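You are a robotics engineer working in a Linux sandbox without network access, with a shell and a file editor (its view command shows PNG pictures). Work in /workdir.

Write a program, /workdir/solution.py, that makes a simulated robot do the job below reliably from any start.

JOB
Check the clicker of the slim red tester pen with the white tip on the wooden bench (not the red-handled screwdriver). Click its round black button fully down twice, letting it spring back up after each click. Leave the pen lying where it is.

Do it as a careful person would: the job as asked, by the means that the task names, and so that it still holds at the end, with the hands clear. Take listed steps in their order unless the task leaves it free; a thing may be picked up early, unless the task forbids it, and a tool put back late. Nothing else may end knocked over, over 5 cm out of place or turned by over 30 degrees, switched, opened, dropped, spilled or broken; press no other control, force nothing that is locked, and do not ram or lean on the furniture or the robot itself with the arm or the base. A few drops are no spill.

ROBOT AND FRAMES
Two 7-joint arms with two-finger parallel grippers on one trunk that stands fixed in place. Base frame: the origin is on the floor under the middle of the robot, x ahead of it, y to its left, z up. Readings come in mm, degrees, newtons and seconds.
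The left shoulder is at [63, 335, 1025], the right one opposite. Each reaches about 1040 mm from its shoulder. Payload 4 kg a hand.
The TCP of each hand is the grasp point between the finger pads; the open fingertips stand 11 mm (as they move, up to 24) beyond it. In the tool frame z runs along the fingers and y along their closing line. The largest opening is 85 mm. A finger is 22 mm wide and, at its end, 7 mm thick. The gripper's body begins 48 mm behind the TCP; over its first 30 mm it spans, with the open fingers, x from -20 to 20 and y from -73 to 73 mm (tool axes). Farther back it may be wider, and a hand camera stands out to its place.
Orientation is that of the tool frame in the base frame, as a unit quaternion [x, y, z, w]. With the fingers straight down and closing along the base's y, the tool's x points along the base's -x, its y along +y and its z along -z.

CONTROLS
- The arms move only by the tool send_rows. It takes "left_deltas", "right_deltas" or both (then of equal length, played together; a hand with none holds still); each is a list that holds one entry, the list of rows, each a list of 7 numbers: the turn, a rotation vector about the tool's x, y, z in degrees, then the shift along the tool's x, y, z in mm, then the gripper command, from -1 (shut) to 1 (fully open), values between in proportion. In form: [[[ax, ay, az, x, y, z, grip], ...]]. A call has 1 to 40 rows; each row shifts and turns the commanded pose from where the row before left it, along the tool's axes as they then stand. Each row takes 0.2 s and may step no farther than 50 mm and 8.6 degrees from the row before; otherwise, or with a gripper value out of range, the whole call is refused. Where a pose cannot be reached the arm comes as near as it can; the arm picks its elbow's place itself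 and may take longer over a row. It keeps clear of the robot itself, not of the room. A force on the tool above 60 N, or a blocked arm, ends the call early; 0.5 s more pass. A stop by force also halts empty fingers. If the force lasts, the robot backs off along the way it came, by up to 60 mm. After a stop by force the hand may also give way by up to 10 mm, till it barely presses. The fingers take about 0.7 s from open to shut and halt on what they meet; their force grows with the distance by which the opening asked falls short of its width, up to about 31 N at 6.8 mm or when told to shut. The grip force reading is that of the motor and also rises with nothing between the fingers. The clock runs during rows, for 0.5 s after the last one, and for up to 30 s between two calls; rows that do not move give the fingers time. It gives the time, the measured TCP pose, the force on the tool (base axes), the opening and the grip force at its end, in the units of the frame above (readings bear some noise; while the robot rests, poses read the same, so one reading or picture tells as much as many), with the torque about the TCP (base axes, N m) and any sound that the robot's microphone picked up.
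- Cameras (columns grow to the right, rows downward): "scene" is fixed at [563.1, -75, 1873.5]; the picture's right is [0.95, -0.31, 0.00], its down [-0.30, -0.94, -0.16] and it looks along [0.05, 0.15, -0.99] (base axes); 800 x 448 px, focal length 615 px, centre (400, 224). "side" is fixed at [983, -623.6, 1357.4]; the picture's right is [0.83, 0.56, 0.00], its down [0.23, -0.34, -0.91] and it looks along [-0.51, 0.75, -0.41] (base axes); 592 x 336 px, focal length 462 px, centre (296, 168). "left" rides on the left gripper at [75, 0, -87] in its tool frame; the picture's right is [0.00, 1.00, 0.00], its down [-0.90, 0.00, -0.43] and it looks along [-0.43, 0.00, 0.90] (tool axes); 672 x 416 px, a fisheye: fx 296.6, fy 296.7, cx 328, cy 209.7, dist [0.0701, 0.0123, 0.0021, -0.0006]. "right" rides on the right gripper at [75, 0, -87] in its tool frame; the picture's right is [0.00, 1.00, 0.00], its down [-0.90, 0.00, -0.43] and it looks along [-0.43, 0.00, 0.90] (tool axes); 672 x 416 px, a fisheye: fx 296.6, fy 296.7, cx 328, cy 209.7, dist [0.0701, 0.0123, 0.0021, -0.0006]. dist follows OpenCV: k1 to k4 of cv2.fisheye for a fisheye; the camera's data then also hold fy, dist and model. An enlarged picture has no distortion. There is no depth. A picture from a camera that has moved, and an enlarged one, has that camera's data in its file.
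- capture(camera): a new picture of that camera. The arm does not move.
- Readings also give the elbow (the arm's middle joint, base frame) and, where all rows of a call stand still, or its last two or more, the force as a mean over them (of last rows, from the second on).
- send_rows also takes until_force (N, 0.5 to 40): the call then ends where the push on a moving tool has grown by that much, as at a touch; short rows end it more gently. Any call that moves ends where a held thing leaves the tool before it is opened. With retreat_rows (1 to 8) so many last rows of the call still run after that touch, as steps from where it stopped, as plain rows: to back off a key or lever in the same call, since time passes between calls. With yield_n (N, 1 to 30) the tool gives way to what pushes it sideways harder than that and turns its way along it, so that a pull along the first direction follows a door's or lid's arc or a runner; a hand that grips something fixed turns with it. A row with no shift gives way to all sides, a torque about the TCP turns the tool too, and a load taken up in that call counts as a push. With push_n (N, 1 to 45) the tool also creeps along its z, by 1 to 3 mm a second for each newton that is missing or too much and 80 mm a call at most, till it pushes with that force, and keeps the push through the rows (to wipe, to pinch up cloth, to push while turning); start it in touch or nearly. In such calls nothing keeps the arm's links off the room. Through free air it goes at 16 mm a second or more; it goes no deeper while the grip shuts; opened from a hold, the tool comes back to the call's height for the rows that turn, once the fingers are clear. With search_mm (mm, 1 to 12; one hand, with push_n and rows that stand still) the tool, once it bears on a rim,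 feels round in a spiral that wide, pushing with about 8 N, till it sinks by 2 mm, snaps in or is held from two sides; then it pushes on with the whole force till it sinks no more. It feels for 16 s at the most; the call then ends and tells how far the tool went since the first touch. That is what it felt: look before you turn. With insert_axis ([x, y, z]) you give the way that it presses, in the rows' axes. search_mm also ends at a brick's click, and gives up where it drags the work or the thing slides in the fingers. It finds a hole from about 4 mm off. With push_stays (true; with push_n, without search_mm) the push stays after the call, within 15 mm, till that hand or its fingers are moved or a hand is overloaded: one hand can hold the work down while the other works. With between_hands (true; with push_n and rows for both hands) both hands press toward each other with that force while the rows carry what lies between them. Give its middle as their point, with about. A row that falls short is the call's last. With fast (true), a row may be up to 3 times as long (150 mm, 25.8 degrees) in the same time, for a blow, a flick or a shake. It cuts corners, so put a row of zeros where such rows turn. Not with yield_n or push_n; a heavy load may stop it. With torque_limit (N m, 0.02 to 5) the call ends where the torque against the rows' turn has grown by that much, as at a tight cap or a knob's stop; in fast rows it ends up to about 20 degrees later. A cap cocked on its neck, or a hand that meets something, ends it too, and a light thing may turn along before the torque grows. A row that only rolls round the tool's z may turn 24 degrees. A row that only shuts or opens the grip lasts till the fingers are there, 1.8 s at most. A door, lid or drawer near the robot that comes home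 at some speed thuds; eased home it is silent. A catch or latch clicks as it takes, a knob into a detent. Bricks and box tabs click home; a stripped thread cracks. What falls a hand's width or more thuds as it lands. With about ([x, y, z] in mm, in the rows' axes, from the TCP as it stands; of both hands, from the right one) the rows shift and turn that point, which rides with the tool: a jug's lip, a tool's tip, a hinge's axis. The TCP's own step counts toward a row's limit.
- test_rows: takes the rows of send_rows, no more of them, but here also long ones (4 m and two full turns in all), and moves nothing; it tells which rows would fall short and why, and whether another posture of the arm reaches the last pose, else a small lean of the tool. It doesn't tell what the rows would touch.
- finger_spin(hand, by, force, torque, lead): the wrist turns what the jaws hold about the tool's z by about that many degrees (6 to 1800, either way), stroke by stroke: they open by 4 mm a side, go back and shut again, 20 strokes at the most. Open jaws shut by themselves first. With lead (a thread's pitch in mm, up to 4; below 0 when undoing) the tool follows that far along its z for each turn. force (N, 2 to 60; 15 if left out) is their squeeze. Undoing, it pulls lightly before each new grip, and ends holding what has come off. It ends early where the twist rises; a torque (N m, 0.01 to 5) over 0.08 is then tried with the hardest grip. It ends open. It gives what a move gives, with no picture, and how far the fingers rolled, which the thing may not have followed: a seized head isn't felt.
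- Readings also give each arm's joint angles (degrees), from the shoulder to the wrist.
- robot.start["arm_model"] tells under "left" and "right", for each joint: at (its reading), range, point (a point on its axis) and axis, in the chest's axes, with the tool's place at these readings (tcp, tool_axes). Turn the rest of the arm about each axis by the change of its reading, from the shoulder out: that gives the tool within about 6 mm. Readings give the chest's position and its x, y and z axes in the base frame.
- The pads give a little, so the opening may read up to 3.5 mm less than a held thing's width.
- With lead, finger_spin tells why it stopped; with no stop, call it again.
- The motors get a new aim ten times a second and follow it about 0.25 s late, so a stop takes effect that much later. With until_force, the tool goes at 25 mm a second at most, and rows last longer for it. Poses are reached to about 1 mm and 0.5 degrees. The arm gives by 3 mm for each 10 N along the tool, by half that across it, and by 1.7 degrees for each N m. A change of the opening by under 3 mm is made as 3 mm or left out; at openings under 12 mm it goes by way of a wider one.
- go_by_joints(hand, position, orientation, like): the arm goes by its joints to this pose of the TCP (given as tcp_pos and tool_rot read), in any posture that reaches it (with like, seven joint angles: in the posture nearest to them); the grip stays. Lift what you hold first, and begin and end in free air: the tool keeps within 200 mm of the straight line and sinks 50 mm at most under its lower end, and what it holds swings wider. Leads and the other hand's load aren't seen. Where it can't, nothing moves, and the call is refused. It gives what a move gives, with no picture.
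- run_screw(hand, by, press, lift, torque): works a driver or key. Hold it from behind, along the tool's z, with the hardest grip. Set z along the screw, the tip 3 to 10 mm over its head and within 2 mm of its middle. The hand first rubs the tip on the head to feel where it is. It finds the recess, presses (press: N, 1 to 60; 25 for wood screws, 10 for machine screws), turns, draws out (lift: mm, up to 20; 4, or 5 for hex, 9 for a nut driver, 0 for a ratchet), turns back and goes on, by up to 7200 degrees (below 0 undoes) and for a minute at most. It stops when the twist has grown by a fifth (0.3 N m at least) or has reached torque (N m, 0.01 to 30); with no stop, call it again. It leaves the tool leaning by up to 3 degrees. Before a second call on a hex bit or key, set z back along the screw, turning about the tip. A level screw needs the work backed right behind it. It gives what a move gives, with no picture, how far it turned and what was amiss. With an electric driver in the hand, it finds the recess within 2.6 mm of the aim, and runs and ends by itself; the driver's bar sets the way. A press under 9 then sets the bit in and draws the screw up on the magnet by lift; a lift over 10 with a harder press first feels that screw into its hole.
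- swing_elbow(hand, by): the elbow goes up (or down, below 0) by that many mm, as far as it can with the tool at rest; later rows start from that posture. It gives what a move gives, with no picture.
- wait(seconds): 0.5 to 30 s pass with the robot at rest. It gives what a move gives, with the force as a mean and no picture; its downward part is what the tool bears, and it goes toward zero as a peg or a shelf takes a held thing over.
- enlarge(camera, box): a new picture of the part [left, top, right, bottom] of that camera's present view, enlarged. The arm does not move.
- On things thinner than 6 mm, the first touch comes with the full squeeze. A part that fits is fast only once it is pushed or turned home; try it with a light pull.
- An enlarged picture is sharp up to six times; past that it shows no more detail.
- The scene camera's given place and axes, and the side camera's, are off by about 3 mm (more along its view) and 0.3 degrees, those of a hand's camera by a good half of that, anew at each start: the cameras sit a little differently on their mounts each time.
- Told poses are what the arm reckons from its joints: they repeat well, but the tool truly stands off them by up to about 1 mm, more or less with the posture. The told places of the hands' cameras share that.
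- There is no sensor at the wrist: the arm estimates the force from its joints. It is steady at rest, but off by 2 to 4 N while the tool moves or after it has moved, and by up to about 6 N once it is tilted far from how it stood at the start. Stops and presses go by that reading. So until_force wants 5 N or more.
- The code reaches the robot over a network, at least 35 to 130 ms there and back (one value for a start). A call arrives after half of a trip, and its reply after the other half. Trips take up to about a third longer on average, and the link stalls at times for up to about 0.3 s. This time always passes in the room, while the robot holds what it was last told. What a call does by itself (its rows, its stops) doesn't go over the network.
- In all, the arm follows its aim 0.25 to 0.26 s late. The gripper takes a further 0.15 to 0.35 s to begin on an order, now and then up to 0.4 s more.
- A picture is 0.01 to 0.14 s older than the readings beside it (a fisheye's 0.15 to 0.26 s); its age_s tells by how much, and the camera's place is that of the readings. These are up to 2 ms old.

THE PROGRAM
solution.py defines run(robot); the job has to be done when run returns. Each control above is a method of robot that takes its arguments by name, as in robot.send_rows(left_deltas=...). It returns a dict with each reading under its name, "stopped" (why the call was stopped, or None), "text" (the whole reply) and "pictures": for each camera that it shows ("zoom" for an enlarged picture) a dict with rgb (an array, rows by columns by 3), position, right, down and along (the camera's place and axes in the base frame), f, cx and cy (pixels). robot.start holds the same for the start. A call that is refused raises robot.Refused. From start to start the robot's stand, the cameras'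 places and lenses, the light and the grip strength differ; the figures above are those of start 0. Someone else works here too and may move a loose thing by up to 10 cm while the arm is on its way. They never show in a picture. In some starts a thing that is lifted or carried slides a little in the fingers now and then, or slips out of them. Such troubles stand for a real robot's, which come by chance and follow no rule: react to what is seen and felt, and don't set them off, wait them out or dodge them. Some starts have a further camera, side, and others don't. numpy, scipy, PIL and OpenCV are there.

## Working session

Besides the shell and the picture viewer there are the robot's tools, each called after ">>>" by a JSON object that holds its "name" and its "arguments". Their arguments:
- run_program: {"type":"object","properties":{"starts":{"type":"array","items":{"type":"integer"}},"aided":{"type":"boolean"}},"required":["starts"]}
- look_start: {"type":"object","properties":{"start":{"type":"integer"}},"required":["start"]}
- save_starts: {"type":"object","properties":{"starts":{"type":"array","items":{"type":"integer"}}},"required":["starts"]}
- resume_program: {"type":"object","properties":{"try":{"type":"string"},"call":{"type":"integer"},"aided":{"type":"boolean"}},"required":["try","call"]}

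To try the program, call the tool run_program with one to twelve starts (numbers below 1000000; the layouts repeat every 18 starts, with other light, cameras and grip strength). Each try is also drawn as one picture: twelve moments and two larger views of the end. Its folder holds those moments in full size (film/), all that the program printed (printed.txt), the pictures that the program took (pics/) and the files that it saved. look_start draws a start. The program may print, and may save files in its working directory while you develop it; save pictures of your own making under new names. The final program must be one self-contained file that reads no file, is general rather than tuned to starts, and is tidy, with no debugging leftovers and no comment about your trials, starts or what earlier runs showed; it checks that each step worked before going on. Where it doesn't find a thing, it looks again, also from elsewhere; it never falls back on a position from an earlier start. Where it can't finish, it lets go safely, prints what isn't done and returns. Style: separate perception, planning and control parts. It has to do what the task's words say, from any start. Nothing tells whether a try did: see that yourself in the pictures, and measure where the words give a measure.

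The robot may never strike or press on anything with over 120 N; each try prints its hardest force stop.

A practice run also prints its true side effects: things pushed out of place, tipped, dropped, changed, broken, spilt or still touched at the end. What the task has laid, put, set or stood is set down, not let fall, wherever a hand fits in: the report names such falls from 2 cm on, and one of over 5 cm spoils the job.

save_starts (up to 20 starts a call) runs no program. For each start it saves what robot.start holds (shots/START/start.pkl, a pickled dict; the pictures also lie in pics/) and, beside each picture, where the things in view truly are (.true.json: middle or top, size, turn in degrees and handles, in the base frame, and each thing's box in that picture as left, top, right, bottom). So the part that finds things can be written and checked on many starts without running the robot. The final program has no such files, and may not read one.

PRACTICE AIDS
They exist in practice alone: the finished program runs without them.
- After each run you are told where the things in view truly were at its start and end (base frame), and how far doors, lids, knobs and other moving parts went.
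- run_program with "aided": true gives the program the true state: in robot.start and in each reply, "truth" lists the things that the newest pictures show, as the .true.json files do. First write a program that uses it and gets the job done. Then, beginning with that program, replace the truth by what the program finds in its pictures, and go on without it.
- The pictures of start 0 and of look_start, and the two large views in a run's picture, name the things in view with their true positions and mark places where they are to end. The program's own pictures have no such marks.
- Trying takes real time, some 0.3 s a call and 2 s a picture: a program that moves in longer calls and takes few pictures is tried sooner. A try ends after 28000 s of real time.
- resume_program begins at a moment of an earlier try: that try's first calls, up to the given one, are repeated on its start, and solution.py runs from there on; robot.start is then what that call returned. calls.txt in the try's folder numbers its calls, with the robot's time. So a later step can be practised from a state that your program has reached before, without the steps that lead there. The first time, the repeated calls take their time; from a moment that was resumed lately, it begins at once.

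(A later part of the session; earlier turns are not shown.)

View /workdir/dev/scene0.png

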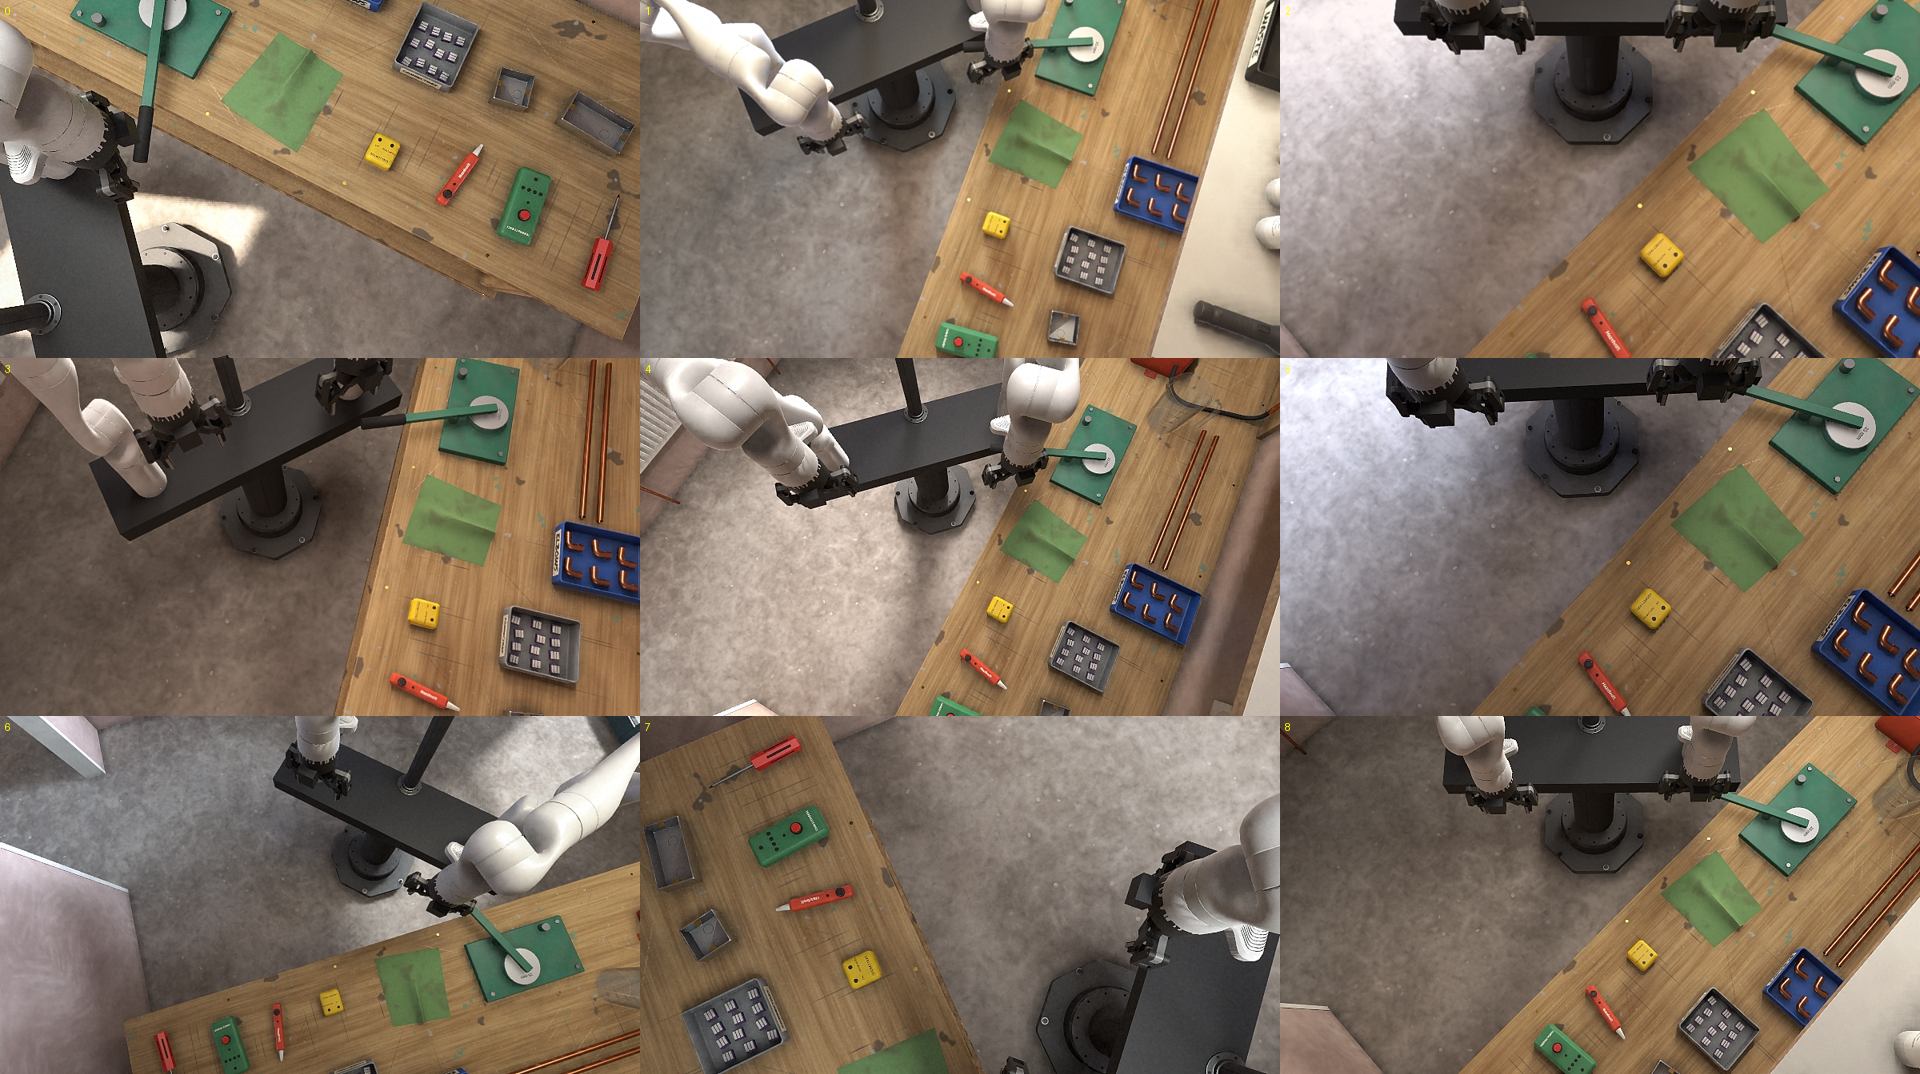

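View /workdir/dev/scene1.png

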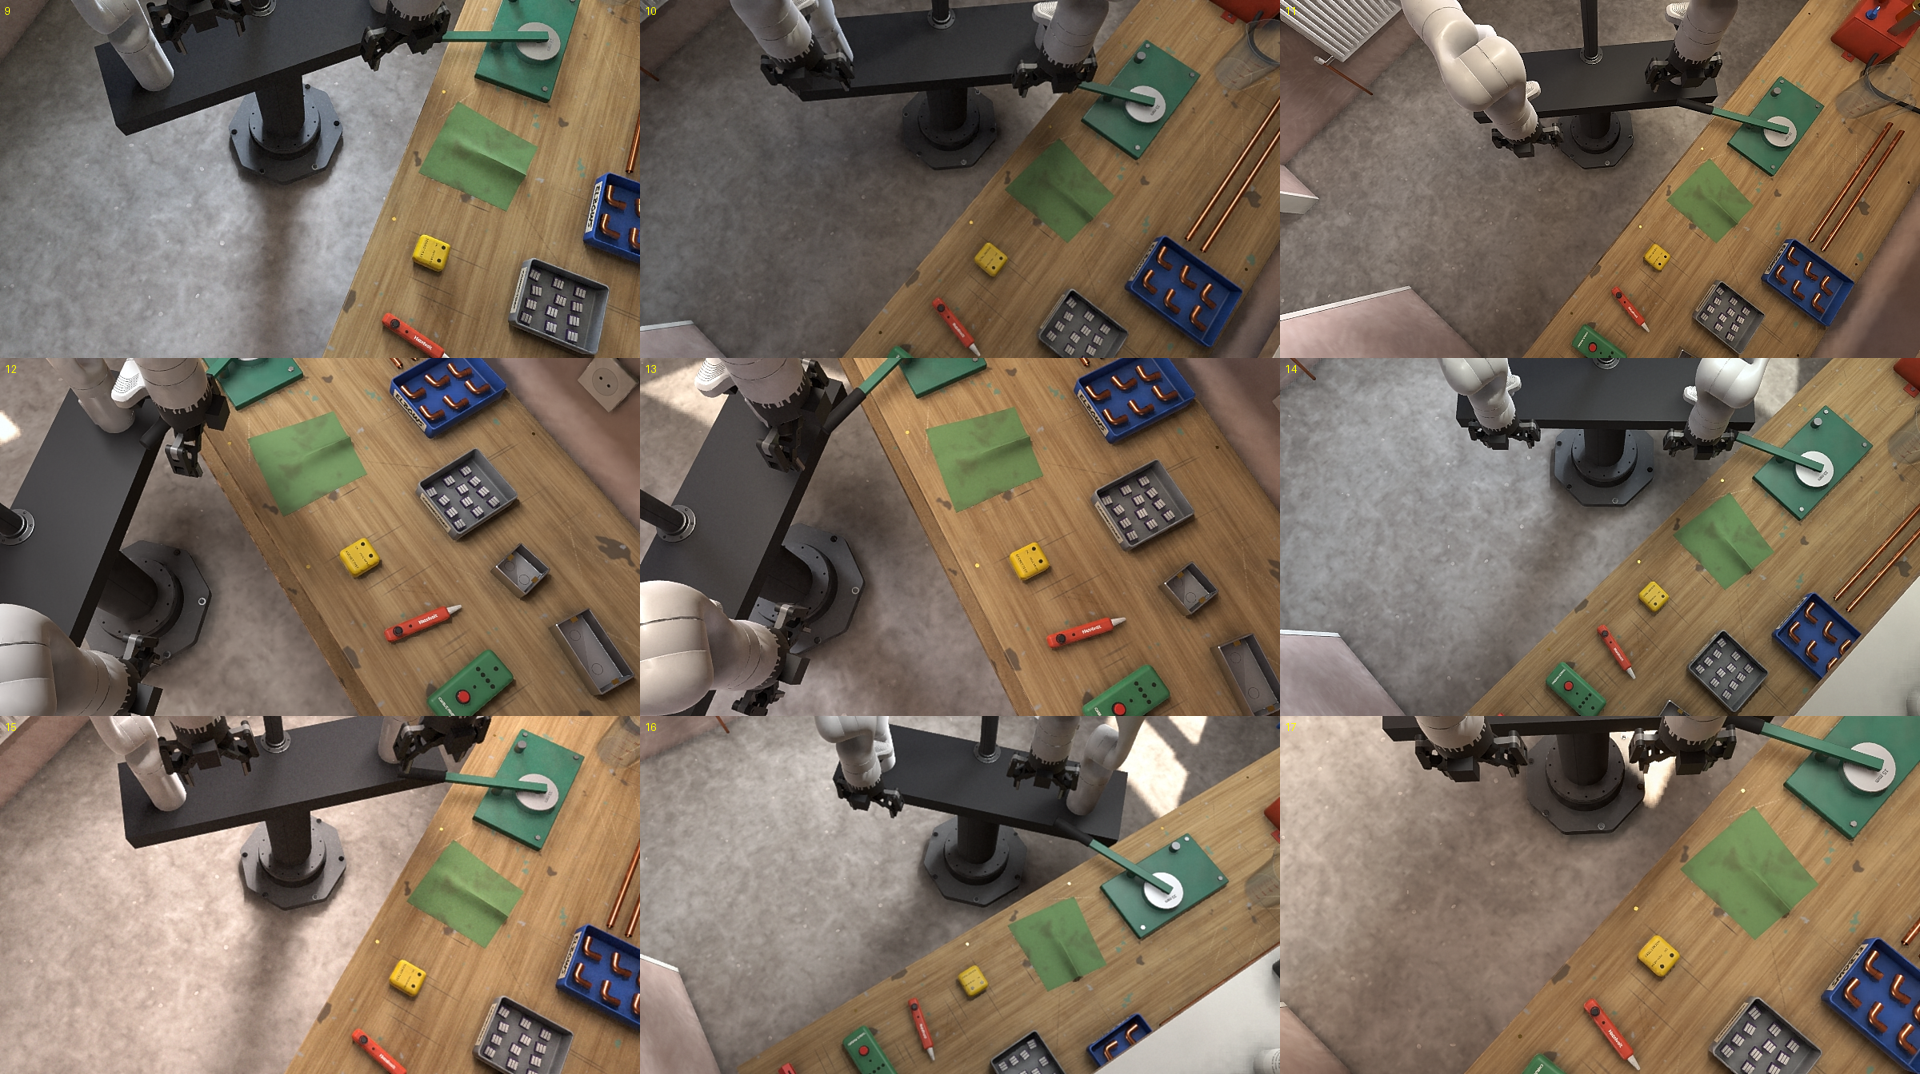

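View /workdir/dev/side0.png

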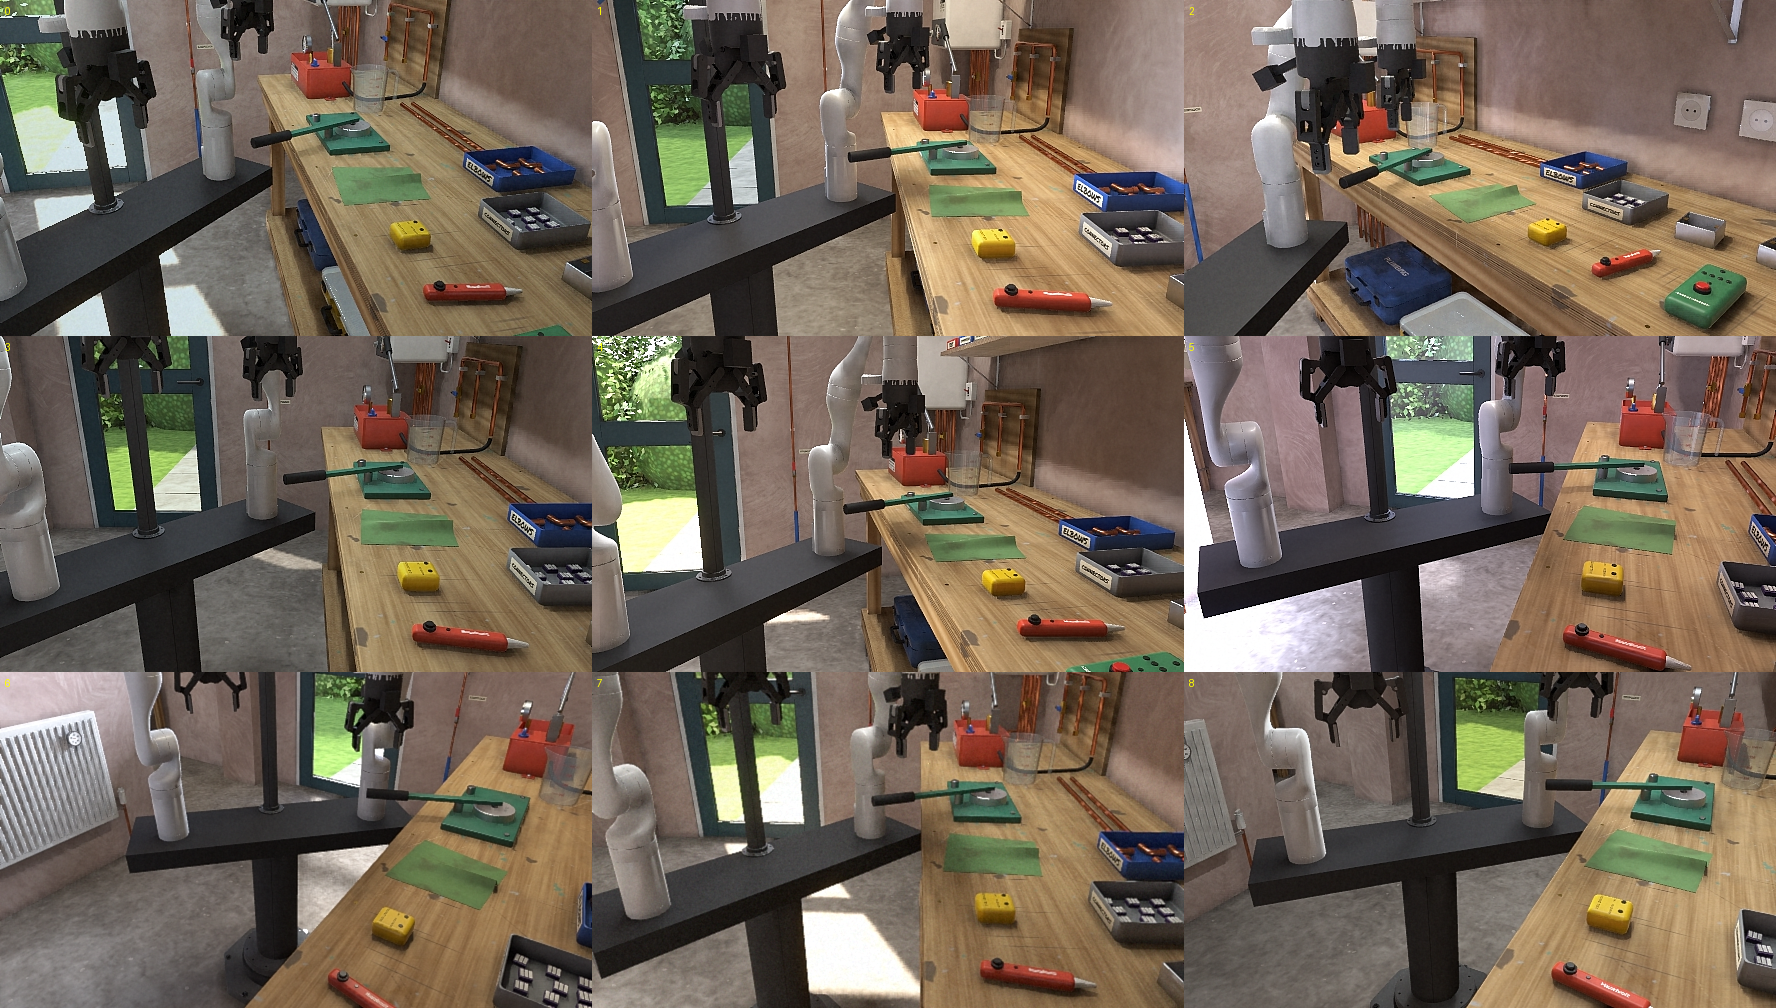

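```bash
cd /workdir; cat > solution.py <<'EOF'
import numpy as np
from scipy.spatial.transform import Rotation as R

def project(p, X):
    d = np.asarray(X, float) - p['position']
    return np.array([p['cx'] + p['f'] * (d @ p['right']) / (d @ p['along']), p['cy'] + p['f'] * (d @ p['down']) / (d @ p['along'])])

def run(robot):
    s = robot.start
    b = [t for t in s['truth'] if t['name'].startswith('volt')] if isinstance(s['truth'], list) else s['truth']
    print(b)
    B = np.array([851., -30, 909])
    for cam in ('scene', 'side'):
        u, v = project(s['pictures'][cam], B)
        w = 50
        r = robot.enlarge(camera=cam, box=[int(u - w + 20), int(v - w * .6 - 10), int(u + w + 20), int(v + w * .6 - 10)])
        print(r['text'], {k: v for k, v in r['pictures']['zoom'].items() if k != 'rgb'}, r['pictures']['zoom']['rgb'].shape)
        r = robot.enlarge(camera=cam, box=[int(u - 24), int(v - 14), int(u + 24), int(v + 14)])
    print([m for m in dir(robot) if not m.startswith('_')])
    print(r.keys())
EOF
```

```text
(no output)
```

>>> {"name": "run_program", "arguments": {"starts": [0], "aided": true}}

```text
start 0: the program ran to its end; ended at 0 s after 4 calls; force stops 0; side effects: none; picture: runs/002_start0/film.png
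truly, at the start (base frame, mm): volt stick button middle [851.0, -30.0, 906.0], slid to -0.0 (shut 0.0, open 4.0); pipe bender lever middle [346.0, 338.0, 935.0], turned to 0.0 degrees (shut 0.0, open 100.0); green pipe rag middle [608.0, 283.0, 882.0], its own corners [[471.0, 301.0, 881.0], [592.0, 146.0, 881.0], [736.0, 277.0, 881.0], [634.0, 411.0, 881.0]], 96% lying open
truly, at the end (base frame, mm): volt stick button middle [851.0, -30.0, 906.0], slid to -0.0 (shut 0.0, open 4.0); pipe bender lever middle [346.0, 338.0, 935.0], turned to 0.0 degrees (shut 0.0, open 100.0); green pipe rag middle [608.0, 283.0, 882.0], its own corners [[471.0, 301.0, 881.0], [592.0, 146.0, 881.0], [736.0, 277.0, 881.0], [634.0, 411.0, 881.0]], 96% lying open
truly, parts that move: volt stick button slides from 0 (shut) to 4 (open) mm: -0 at the start, -0 to -0 on the way, -0 at the end; pipe bender lever turns from 0 (shut) to 100 (open) degrees: 0 at the start, 0 to 0 on the way, 0 at the end
[{'name': 'volt stick button', 'centre': [851.0, -30.0, 906.0], 'handles': [[851.0, -30.0, 909.0]], 'moves': 'slides', 'axis': [0.0, 0.0, -1.0], 'now': -0.0, 'shut_open': [0.0, 4.0]}]
7.47 times; it has an f, cx and cy of its own {'position': array([ 563.1,  -75. , 1873.5]), 'right': array([ 0.9522, -0.3055,  0.    ]), 'down': array([-0.3017, -0.9406, -0.1559]), 'along': array([ 0.0476,  0.1484, -0.9878]), 'f': 4595.2, 'cx': -973.9, 'cy': 201.6, 'age_s': 0.085} (448, 800, 3)
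5.60 times; it has an f, cx and cy of its own {'position': array([ 983. , -623.6, 1357.4]), 'right': array([0.8287, 0.5597, 0.    ]), 'down': array([ 0.2316, -0.3429, -0.9104]), 'along': array([-0.5095,  0.7545, -0.4138]), 'f': 2584.8, 'cx': -633.6, 'cy': -414.4, 'age_s': 0.088} (336, 592, 3)
['Refused', 'start']
dict_keys(['stopped', 'text', '12.00 times; it has an f, cx and cy of its own', 'truth', 'pictures'])
```

```bash
cd /workdir; ls -R runs; cat runs/002_start0/calls.txt
```

```text
runs:
002_start0

runs/002_start0:
calls.txt
film
film.png
pics
printed.txt
solution.py

runs/002_start0/film:
00_0s.png
01_0s.png
02_0s.png
03_0s.png
04_0s.png
05_0s.png
06_0s.png
07_0s.png
08_0s.png
09_0s.png
10_0s.png
11_0s.png

runs/002_start0/pics:
000_left.json
000_left.png
000_right.json
000_right.png
000_scene.json
000_scene.png
000_side.json
000_side.png
001_zoom.json
001_zoom.png
002_zoom.json
002_zoom.png
003_zoom.json
003_zoom.png
004_zoom.json
004_zoom.png
1 0.1 s enlarge
2 0.1 s enlarge
3 0.2 s enlarge
4 0.2 s enlarge
```

View /workdir/runs/002_start0/pics/001_zoom.png

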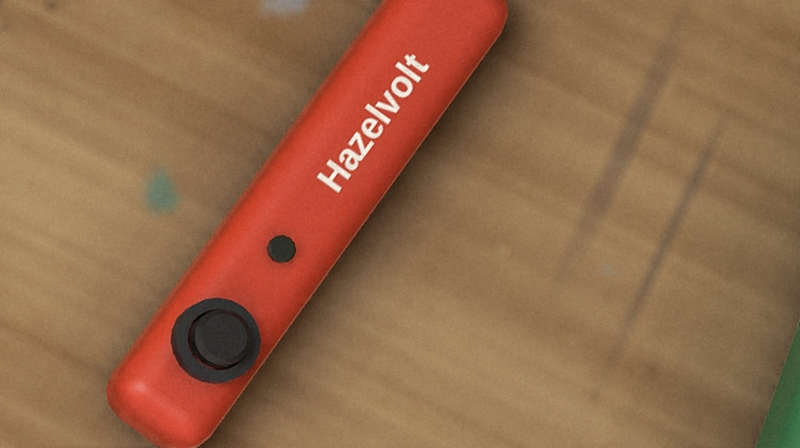

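View /workdir/runs/002_start0/pics/003_zoom.png

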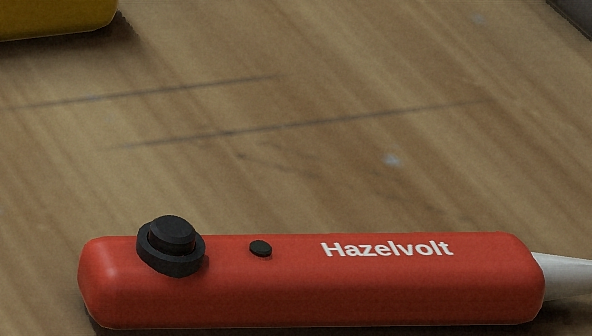

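View /workdir/runs/002_start0/film.png

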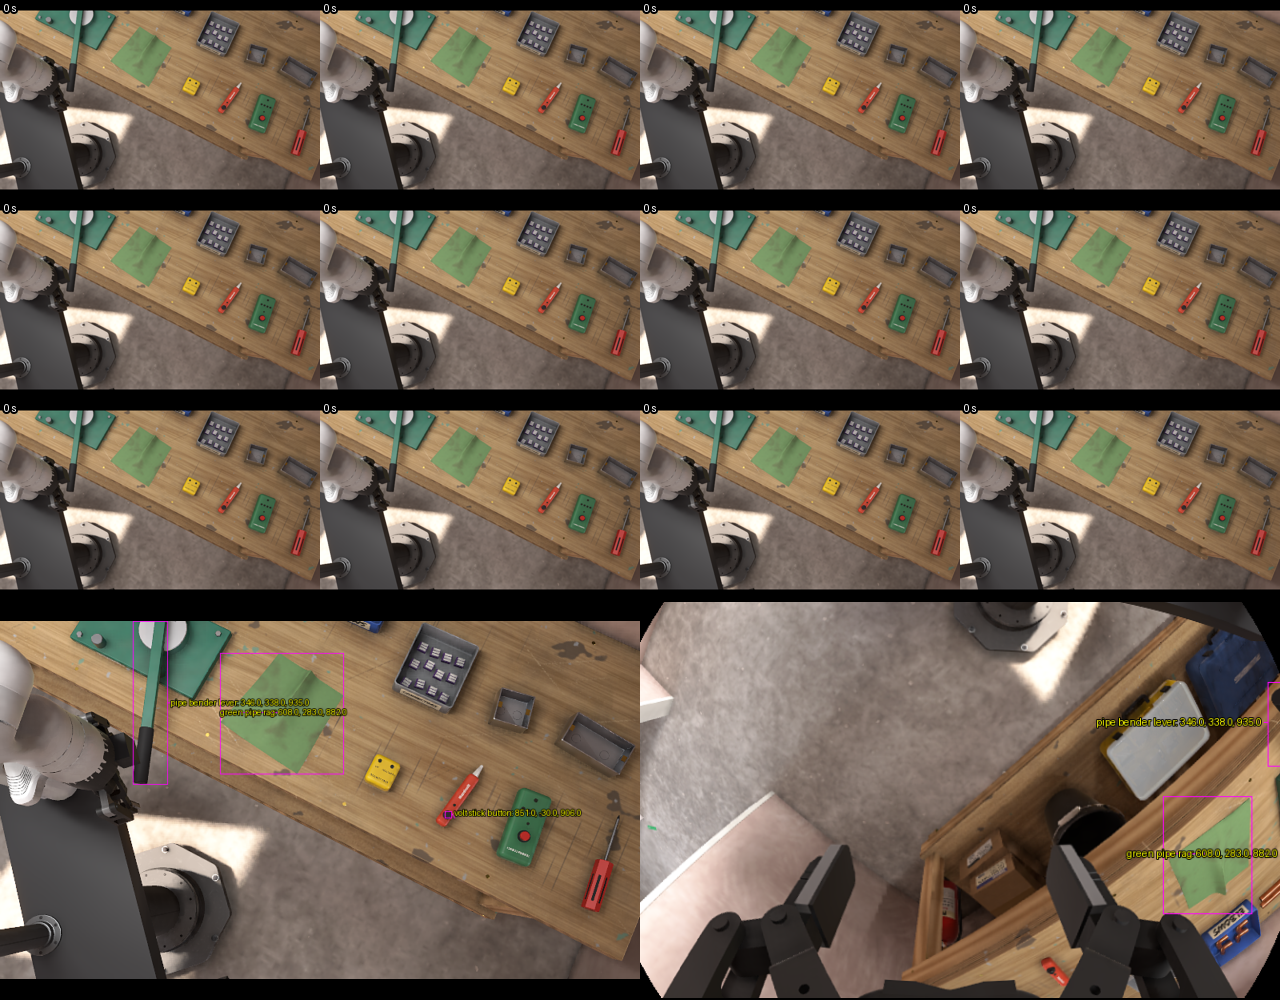

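```bash
cd /workdir; python3 -c "
from PIL import Image
a=Image.open('runs/002_start0/pics/002_zoom.png');b=Image.open('runs/002_start0/pics/004_zoom.png')
im=Image.new('RGB',(1392,448));im.paste(a,(0,0));im.paste(b,(800,0));im=im.point(lambda v:int(255*(v/255)**0.6));im.save('dev/z.png')"; cat runs/002_start0/pics/002_zoom.json runs/002_start0/pics/004_zoom.json
python3 -c "
import pickle
for i in range(18):
    s=pickle.load(open(f'shots/{i}/start.pkl','rb'))
    print(i,s['left_joint angles'],s['right_joint angles'],s['left_tool_rot'],s['right_tool_rot'], s['pictures']['left']['f'], s['pictures']['scene']['f'])
"
```

```text
{"position": [563.1, -75.0, 1873.5], "right": [0.9522, -0.3055, 0.0], "down": [-0.3017, -0.9406, -0.1559], "along": [0.0476, 0.1484, -0.9878], "f": 9847.0, "cx": -2224.0, "cy": 16.0, "age_s": 0.112}{"position": [983.0, -623.6, 1357.4], "right": [0.8287, 0.5597, 0.0], "down": [0.2316, -0.3429, -0.9104], "along": [-0.5095, 0.7545, -0.4138], "f": 5538.9, "cx": -1456.0, "cy": -1200.0, "age_s": 0.104}0 [32.3, 3.2, 0.6, 79.3, 0.0, 97.5, 148.2] [128.7, -24.7, 83.7, 88.5, 24.5, 93.9, 136.1] [-0.001, 1.0, 0.0, 0.0] [0.001, 1.0, 0.001, 0.0] 296.6 615.4
1 [-6.6, 13.0, -36.8, 80.6, 7.9, 88.8, 150.4] [-23.7, 16.9, -59.8, 83.5, 14.6, 87.8, 144.4] [0.0, 1.0, 0.001, 0.002] [0.0, 1.0, 0.0, 0.001] 296.6 615.4
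2 [-12.4, 15.2, -45.4, 83.9, 10.8, 85.4, 147.2] [-3.2, 18.6, -42.2, 76.2, 12.4, 89.8, 142.5] [0.001, 1.0, 0.0, 0.0] [0.0, 1.0, 0.0, 0.001] 296.6 615.4
3 [27.2, 6.2, -8.3, 79.2, 0.9, 94.7, 144.7] [29.2, 0.3, 0.1, 79.3, 0.0, 100.3, 150.9] [0.001, 1.0, 0.0, 0.0] [0.0, 1.0, 0.0, 0.0] 296.6 523.3
4 [0.0, 16.4, -34.2, 80.9, 9.2, 85.4, 146.2] [122.7, -19.7, 83.0, 82.2, 19.8, 99.6, 143.3] [0.0, 1.0, 0.0, 0.0] [0.0, 1.0, 0.0, 0.001] 296.6 405.7
5 [-5.8, 12.6, -35.6, 76.7, 7.3, 92.8, 151.3] [0.0, 15.0, -32.7, 76.8, 8.1, 90.5, 148.2] [0.001, 1.0, -0.001, 0.001] [0.0, 1.0, -0.001, 0.0] 296.6 583.1
6 [2.4, 14.0, -28.1, 79.9, 6.5, 87.7, 150.0] [29.5, 0.7, 0.0, 79.8, 0.0, 99.4, 150.5] [0.001, 1.0, 0.0, 0.0] [0.0, 1.0, 0.0, 0.0] 296.6 408.3
7 [-0.8, 16.9, -36.0, 79.6, 9.9, 86.6, 145.3] [30.2, 2.4, -1.0, 79.6, -0.1, 98.0, 148.9] [0.0, 1.0, 0.0, 0.0] [-0.001, 1.0, 0.001, -0.001] 296.6 615.4
8 [3.3, 6.8, -16.2, 83.6, 1.9, 89.9, 160.7] [-13.6, 15.8, -48.7, 79.2, 11.8, 90.2, 146.1] [0.0, 1.0, 0.0, 0.0] [0.0, 1.0, 0.0, 0.0] 296.6 615.4
9 [7.2, 18.6, -30.0, 74.7, 9.2, 89.0, 143.9] [30.0, 1.9, -0.6, 80.2, 0.0, 98.0, 149.3] [0.0, 1.0, 0.0, 0.0] [0.0, 1.0, 0.0, -0.001] 296.6 570.2
10 [-13.7, 15.1, -47.5, 80.3, 11.1, 89.4, 147.1] [-25.7, 6.6, -45.7, 82.1, 4.7, 93.2, 160.4] [0.0, 1.0, 0.0, 0.001] [0.0, 1.0, 0.0, 0.0] 296.6 490.3
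11 [34.1, 1.8, 4.0, 76.7, -0.1, 101.6, 149.9] [-6.9, 16.9, -44.0, 74.1, 11.7, 93.5, 144.9] [0.0, 1.0, 0.0, 0.0] [-0.001, 1.0, 0.0, 0.001] 296.6 386.8
12 [14.8, 20.1, -23.2, 70.8, 7.7, 90.6, 143.4] [-32.5, 26.1, -65.3, 80.1, 23.6, 88.5, 149.0] [0.0, 1.0, 0.0, 0.0] [0.0, 1.0, 0.0, 0.0] 296.6 615.4
13 [31.4, 5.7, -2.9, 77.1, 0.3, 97.1, 145.8] [-11.1, 17.4, -47.7, 81.9, 12.8, 86.2, 143.8] [0.001, 1.0, -0.001, 0.0] [0.001, 1.0, 0.0, 0.0] 296.6 615.4
14 [-24.7, 16.9, -60.4, 84.9, 14.7, 86.6, 144.5] [-36.0, 22.1, -79.6, 83.3, 21.8, 92.4, 138.2] [-0.001, 1.0, 0.0, 0.0] [-0.001, 1.0, -0.001, -0.001] 296.6 615.4
15 [-26.1, 13.5, -58.7, 73.8, 11.6, 98.8, 149.8] [32.3, 4.4, -0.5, 77.5, 0.0, 98.1, 147.2] [-0.002, 1.0, -0.001, 0.0] [0.0, 1.0, 0.0, 0.0] 296.6 536.5
16 [26.0, 0.5, -3.3, 80.8, 0.0, 98.8, 150.7] [-18.5, 17.6, -55.4, 83.7, 14.4, 86.2, 143.4] [0.0, 1.0, 0.0, 0.0] [0.0, 1.0, 0.0, 0.001] 296.6 615.4
17 [0.3, 17.8, -36.2, 79.6, 10.3, 85.8, 144.2] [5.1, 16.7, -29.1, 78.3, 8.1, 87.1, 146.4] [0.0, 1.0, -0.002, 0.001] [0.0, 1.0, 0.0, 0.0] 296.6 603.2
```

View /workdir/dev/z.png

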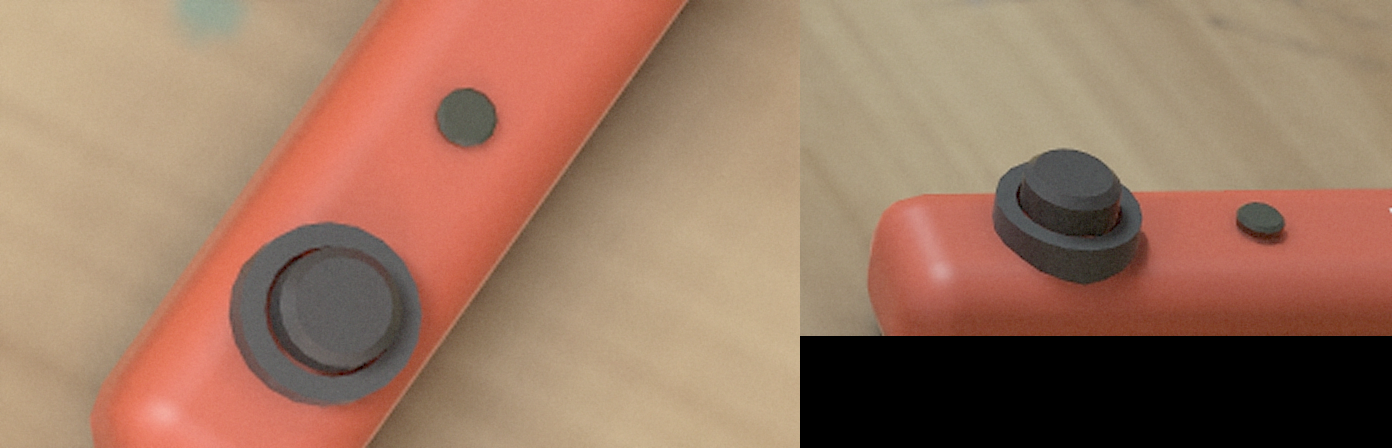

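```bash
cd /workdir; cat > solution.py <<'EOF'
import numpy as np
from scipy.spatial.transform import Rotation as R
UP=np.array([0,0,1.])
def pose(r): return np.array(r['right_tcp_pos']), R.from_quat(r['right_tool_rot'])
def rows_to(p0,R0,p1,R1,grip,step=40,turn=8):
    rv=(R0.inv()*R1).as_rotvec(degrees=True)
    n=int(max(1,np.ceil(np.linalg.norm(p1-p0)/step),np.ceil(np.linalg.norm(rv)/turn)))
    rows=[];Rk=R0
    for k in range(n):
        rows.append([*map(float,rv/n),*map(float,Rk.inv().apply((p1-p0)/n)),grip]);Rk=Rk*R.from_rotvec(rv/n,degrees=True)
    return rows
def run(robot):
    s=robot.start
    B=np.array([t for t in s['truth'] if t['name'].startswith('volt')][0]['handles'][0])
    sh=np.array([63,-330,1025.]);h=B-sh;h[2]=0;h/=np.linalg.norm(h)
    th=np.radians(35)
    z=np.sin(th)*h-np.cos(th)*UP;x=np.cos(th)*h+np.sin(th)*UP;y=np.cross(z,x)
    Rt=R.from_matrix(np.c_[x,y,z]);edge=Rt.apply([-11,0,24])
    r=robot.send_rows(right_deltas=[[[0,0,-20,0,0,0,-1]]*8])
    print(r['text']);print(list(r['pictures']))
    tgt=B-edge-120*h+130*UP
    rows=rows_to(*pose(r),tgt,Rt,-1)
    t=robot.test_rows(right_deltas=[rows]);print(t)
    r=robot.send_rows(right_deltas=[rows]);print(tgt,Rt.as_quat(),r['text'])
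    for off in [(-50,45,50),(-50,-45,50),(-40,0,20),(0,0,8)]:
        tgt=B-edge+off[0]*h+off[1]*y+off[2]*UP
        r=robot.send_rows(right_deltas=[rows_to(*pose(r),tgt,Rt,-1)]);print(tgt,r['right_tcp_pos'],r['right_tool_rot'],r['right_joint angles'],r['right_contact_force'],r['right_width'])
        c=robot.capture(camera='right')
        c=robot.enlarge(camera='right',box=[216,120,440,260]);print({k:v for k,v in c['pictures']['zoom'].items() if k!='rgb'})
    d=Rt.inv().apply(-UP)
    for k,st in enumerate([4]+[1]*14+[-2]*8):
        r=robot.send_rows(right_deltas=[[[0,0,0,*map(float,d*st),-1]]+[[0,0,0,0,0,0,-1]]*2])
        p,Rm=pose(r)
        tr=[t['now'] for t in r.get('truth',[]) if t['name'].startswith('volt')]
        print(k,np.round(p+Rm.apply([-11,0,24])-B,1),r['right_contact_force'],r['right_ft_torque'],tr,r['stopped'],{k:v for k,v in r.items() if 'sound' in k or 'heard' in k})
        if k in(3,12,14):
            print(r['text'])
            robot.enlarge(camera='side',box=[400,255,480,300])
        if r['right_contact_force'][2]>35: break
    r=robot.send_rows(right_deltas=[[[0,0,0,*map(float,-d*30),-1]]]);print(r['text'])
EOF
```

```text
(no output)
```

>>> {"name": "run_program", "arguments": {"starts": [0], "aided": true}}

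```text
start 0: the program ran to its end; ended at 33 s after 42 calls; force stops 0; side effects: none; picture: runs/003_start0/film.png
truly, at the start (base frame, mm): volt stick button middle [851.0, -30.0, 906.0], slid to -0.0 (shut 0.0, open 4.0); pipe bender lever middle [346.0, 338.0, 935.0], turned to 0.0 degrees (shut 0.0, open 100.0); green pipe rag middle [608.0, 283.0, 882.0], its own corners [[471.0, 301.0, 881.0], [592.0, 146.0, 881.0], [736.0, 277.0, 881.0], [634.0, 411.0, 881.0]], 96% lying open
truly, at the end (base frame, mm): volt stick button middle [851.0, -30.0, 906.0], slid to -0.0 (shut 0.0, open 4.0); pipe bender lever middle [346.0, 338.0, 935.0], turned to 0.0 degrees (shut 0.0, open 100.0); green pipe rag middle [608.0, 283.0, 882.0], its own corners [[471.0, 301.0, 881.0], [592.0, 146.0, 881.0], [736.0, 277.0, 881.0], [634.0, 411.0, 881.0]], 96% lying open
truly, parts that move: volt stick button slides from 0 (shut) to 4 (open) mm: -0 at the start, -0 to -0 on the way, -0 at the end; pipe bender lever turns from 0 (shut) to 100 (open) degrees: 0 at the start, 0 to 0 on the way, 0 at the end
12, -0.02] [-0.0] None {}
14 [-443.9 -174.6  169.3] [-1.1, -1.6, 0.2] [0.17, -0.11, 0.04] [-0.0] None {}
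clock: 23.2
left_tcp_pos: [344.2, 152.1, 1176.4]
left_tool_rot: [-0.001, 1.0, 0.0, 0.0]
left_contact_force: [-0.1, -0.6, -1.5]
left_mean force: [-0.15, -0.5, -1.45]
left_ft_torque: [0.06, 0.11, 0.08]
left_width: 85.3
left_grasp_force: 0.1
left_joint angles: [32.3, 3.2, 0.6, 79.3, 0.0, 97.5, 148.2]
left_elbow: [83.1, 322.1, 1445.1]
right_tcp_pos: [403.6, -215.2, 1102.2]
right_tool_rot: [-0.61, 0.792, -0.009, 0.01]
right_contact_force: [-1.1, -1.6, 0.2]
right_mean force: [-1.16, -1.47, 0.26]
right_ft_torque: [0.17, -0.11, 0.04]
right_width: 0.0
right_grasp_force: 25.0
right_joint angles: [149.6, -54.5, 57.3, 91.5, 50.9, 115.0, 174.6]
right_elbow: [357.1, -495.1, 1273.1]
right joints allow a turn about the tool's z of: [360.0, 0.0]
chest position: [-0.0, 0.0, 1024.6]
chest axes: [[1.0, 0.0, 0.0], [0.0, 1.0, 0.0], [0.0, 0.0, 1.0]]
15 [-444.1 -175.7  171.4] [-0.9, -1.0, 0.2] [0.16, -0.23, -0.03] [-0.0] None {}
16 [-444.6 -176.9  172.5] [-0.5, -0.1, -0.5] [-0.07, -0.06, -0.02] [-0.0] None {}
17 [-444.9 -177.9  174.4] [-1.4, -1.1, -0.9] [0.2, -0.22, 0.02] [-0.0] None {}
18 [-445.1 -179.   175.4] [-1.8, -1.2, -1.1] [0.16, -0.29, 0.0] [-0.0] None {}
19 [-445.5 -179.9  177.5] [-1.3, -1.0, -1.3] [0.08, -0.23, 0.08] [-0.0] None {}
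20 [-446.2 -181.3  179. ] [-0.9, -0.7, -0.7] [0.12, -0.24, -0.02] [-0.0] None {}
21 [-446.3 -182.8  180.4] [-0.9, -0.3, -0.7] [0.0, -0.19, -0.05] [-0.0] None {}
22 [-446.5 -183.9  182.1] [-1.1, 0.1, -0.2] [0.09, -0.18, 0.04] [-0.0] None {}
clock: 33.2
left_tcp_pos: [344.2, 152.1, 1176.4]
left_tool_rot: [-0.001, 1.0, 0.0, 0.0]
left_contact_force: [-0.3, -0.7, -1.3]
left_ft_torque: [0.04, 0.06, 0.07]
left_width: 85.3
left_grasp_force: 0.1
left_joint angles: [32.3, 3.2, 0.6, 79.3, 0.0, 97.5, 148.2]
left_elbow: [83.1, 322.1, 1445.1]
right_tcp_pos: [399.1, -227.2, 1119.0]
right_tool_rot: [-0.61, 0.792, -0.009, 0.01]
right_contact_force: [-0.9, -1.2, -2.2]
right_ft_torque: [0.09, -0.2, -0.09]
right_width: 0.0
right_grasp_force: 25.0
right_joint angles: [148.4, -53.8, 54.9, 89.8, 50.1, 117.6, 175.3]
right_elbow: [351.0, -500.2, 1277.1]
right hand out of reach, approached as far as the arm can: row 1 (row 1: joint 6, 7 at its end (1 is at the shoulder); short by 25.0 mm and 0.0 degrees)
right joints allow a turn about the tool's z of: [360.0, 0.0]
chest position: [-0.0, 0.0, 1024.6]
chest axes: [[1.0, 0.0, 0.0], [0.0, 1.0, 0.0], [0.0, 0.0, 1.0]]
```

```bash
cd /workdir; head -c 5000 runs/003_start0/printed.txt | grep -v '^left' | cut -c1-900; sed -i 's/\[0,0,-20,0,0,0,-1\]/[0,0,20,0,0,0,-1]/; s/print(r\[.text.\])$/print([l for l in r["text"].split("\\n") if not l.startswith(("left","chest"))])/' solution.py
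```

```text
clock: 1.6
right_tcp_pos: [396.5, -233.6, 1124.3]
right_tool_rot: [-0.597, 0.802, 0.003, 0.003]
right_contact_force: [-0.9, -1.8, 1.3]
right_ft_torque: [0.18, -0.17, 0.04]
right_width: 0.0
right_grasp_force: 25.3
right_joint angles: [146.6, -53.0, 55.5, 88.5, 48.1, 117.4, 175.5]
right_elbow: [342.1, -507.1, 1282.0]
right hand out of reach, approached as far as the arm can: row 4 (row 4: joint 6, 7 at its end (1 is at the shoulder); short by 1.0 mm and 7.0 degrees)
right joints allow a turn about the tool's z of: [360.0, 0.0]
chest position: [0.1, 0.0, 1024.6]
chest axes: [[1.0, 0.0, 0.0], [0.0, 1.0, 0.0], [0.0, 0.0, 1.0]]
[]
{'stopped': None, 'text': 'right hand would fall short: row 1, 2, 3, 4, 5, 6, 7, 8, 9, 10, 11, 12, 13, 14, 15, 16, 17 (row 1: joint 6, 7 at its end (1 is at the shoulder); short by 21.0 mm and 7.0 degrees; another posture of the arm reaches the last pose)', 'right hand would fall short': 'row 1, 2, 3, 4, 5, 6, 7, 8, 9, 10, 11, 12, 13, 14, 15, 16, 17 (row 1: joint 6, 7 at its end (1 is at the shoulder); short by 21.0 mm and 7.0 degrees; another posture of the arm reaches the last pose)', 'truth': [{'name': 'volt stick button', 'centre': [851.0, -30.0, 906.0], 'handles': [[851.0, -30.0, 909.0]], 'moves': 'slides', 'axis': [0.0, 0.0, -1.0], 'now': -0.0, 'shut_open': [0.0, 4.0]}, {'name': 'pipe bender lever', 'centre': [346.0, 338.0, 935.0], 'handles': [[315.0, 261.0, 936.0]], 'moves': 'turns', 'axis': [0.0, 0.0, 1.0], 'pivot': [417.0, 516.0, 880.0], 'now': 0.0, 'shut_open': [0.0, 100.0]}, {
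[ 734.40845825  -74.3876428  1064.96898986] [ 0.93798507  0.17251094  0.29574556 -0.05439249] clock: 2.4
right_tcp_pos: [396.6, -232.6, 1123.4]
right_tool_rot: [-0.6, 0.8, 0.002, 0.003]
right_contact_force: [-1.2, -1.5, 1.5]
right_ft_torque: [0.06, -0.18, -0.02]
right_width: 0.0
right_grasp_force: 24.8
right_joint angles: [146.8, -53.0, 55.6, 88.6, 48.2, 117.4, 175.7]
right_elbow: [342.9, -505.0, 1282.0]
right hand out of reach, approached as far as the arm can: row 1 (row 1: joint 6, 7 at its end (1 is at the shoulder); short by 21.0 mm and 7.0 degrees)
right joints allow a turn about the tool's z of: [360.0, 0.0]
chest position: [-0.0, 0.0, 1024.6]
chest axes: [[1.0, 0.0, 0.0], [0.0, 1.0, 0.0], [0.0, 0.0, 1.0]]
[815.83877092 -91.53710859 984.96898986] [397.0, -230.6, 1122.3] [-0.6, 0.8, -0.001, 0.005] [147.0, -52.8, 55.8, 89.0, 48.5, 117.0, 175.5] [-0.6, -2.5, 1.0] 0.0
{'position': array([ 374.8, -302.2, 1209.8]), 'right': array([-0.9596,  0.2813, -0.0095]), 'down': array([0.249 , 0.864 , 0.4376]), 'along': array([ 0.1313,  0.4176, -0.8991]), 'f': 835.6, 'cx': 335.8, 'cy': 396.3, 'age_s': 0.184}
[783.81694683  -7.42645064 984.96898986] [398.6, -228.9, 1120.0] [-0.603, 0.798, -0.002, 0.005] [147.8, -53.6, 55.5, 89.1, 49.1, 117.4, 175.3] [-1.7, -2.3, -0.1] 0.0
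{'position': array([ 377. , -300.9, 1207.4]), 'right': array([-0.962 ,  0.2727, -0.0092]), 'down': array([0.2414, 0.8664, 0.437 ]), 'along': array([ 0.1271,  0.4182, -0.8994]), 'f': 835.6, 'cx': 335.8, 'cy': 396.3, 'age_s': 0.2}
[809.17348754 -45.92379916 954.96898986] [399.0, -227.3, 1118.1] [-0.607, 0.795, -0.006, 0.008] [148.0, -53.6, 55.5, 89.6, 49.5, 117.1, 175.4] [-1.5, -2.9, -0.8] 0.0
{'position': array([ 377.4, -299.5, 1205.8]), 'right': array([-0.9643,  0.2644, -0.0188]), 'down': array([0.23  , 0.8698, 0.4367]), 'along': array([ 0.1318,  0.4168, -0.8995]), 'f': 835.6, 'cx': 335.8, 'cy': 396.3, 'age_s': 0.205}
[846.55600219 -31.69187734 942.96898986] [400.6, -225.9, 1117.1] [-0.61, 0.792, -0.009, 0.01] [148.3, -53.6, 55.6, 89.8, 50.0, 117.0, 175.8] [-2.1, -2.4, -0.7] 0.0
{'position': array([ 378.7, -298. , 1204.5]), 'right': array([-0.9663,  0.2559, -0.0266]), 'down': array([0.2191, 0.8728, 0.4362]), 'along': array([ 0.1348,  0.4157, -0.8995]), 'f': 835.6, 'cx': 335.8, 'cy': 396.3, 'age_s': 0.178}
0 [-446.5 -183.2  180.8] [-2.1, -2.4, 0.3] [0.34, -0.31, 0.02] [-0.0] None {}
1 [-446.1 -182.5  179.9] [-2.1, -2.2, 0.5] [0.3, -0.32, 0.01] [-0.0] None {}
2 [-446.1 -182.3  178.8] [-2.6, -2.0, 0.6] [0.38, -0.4, 0.03] [-0.0] None {}
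3 [-446.  -181.5  178.8] [-2.0, -2.1, 0.3] [0.
```

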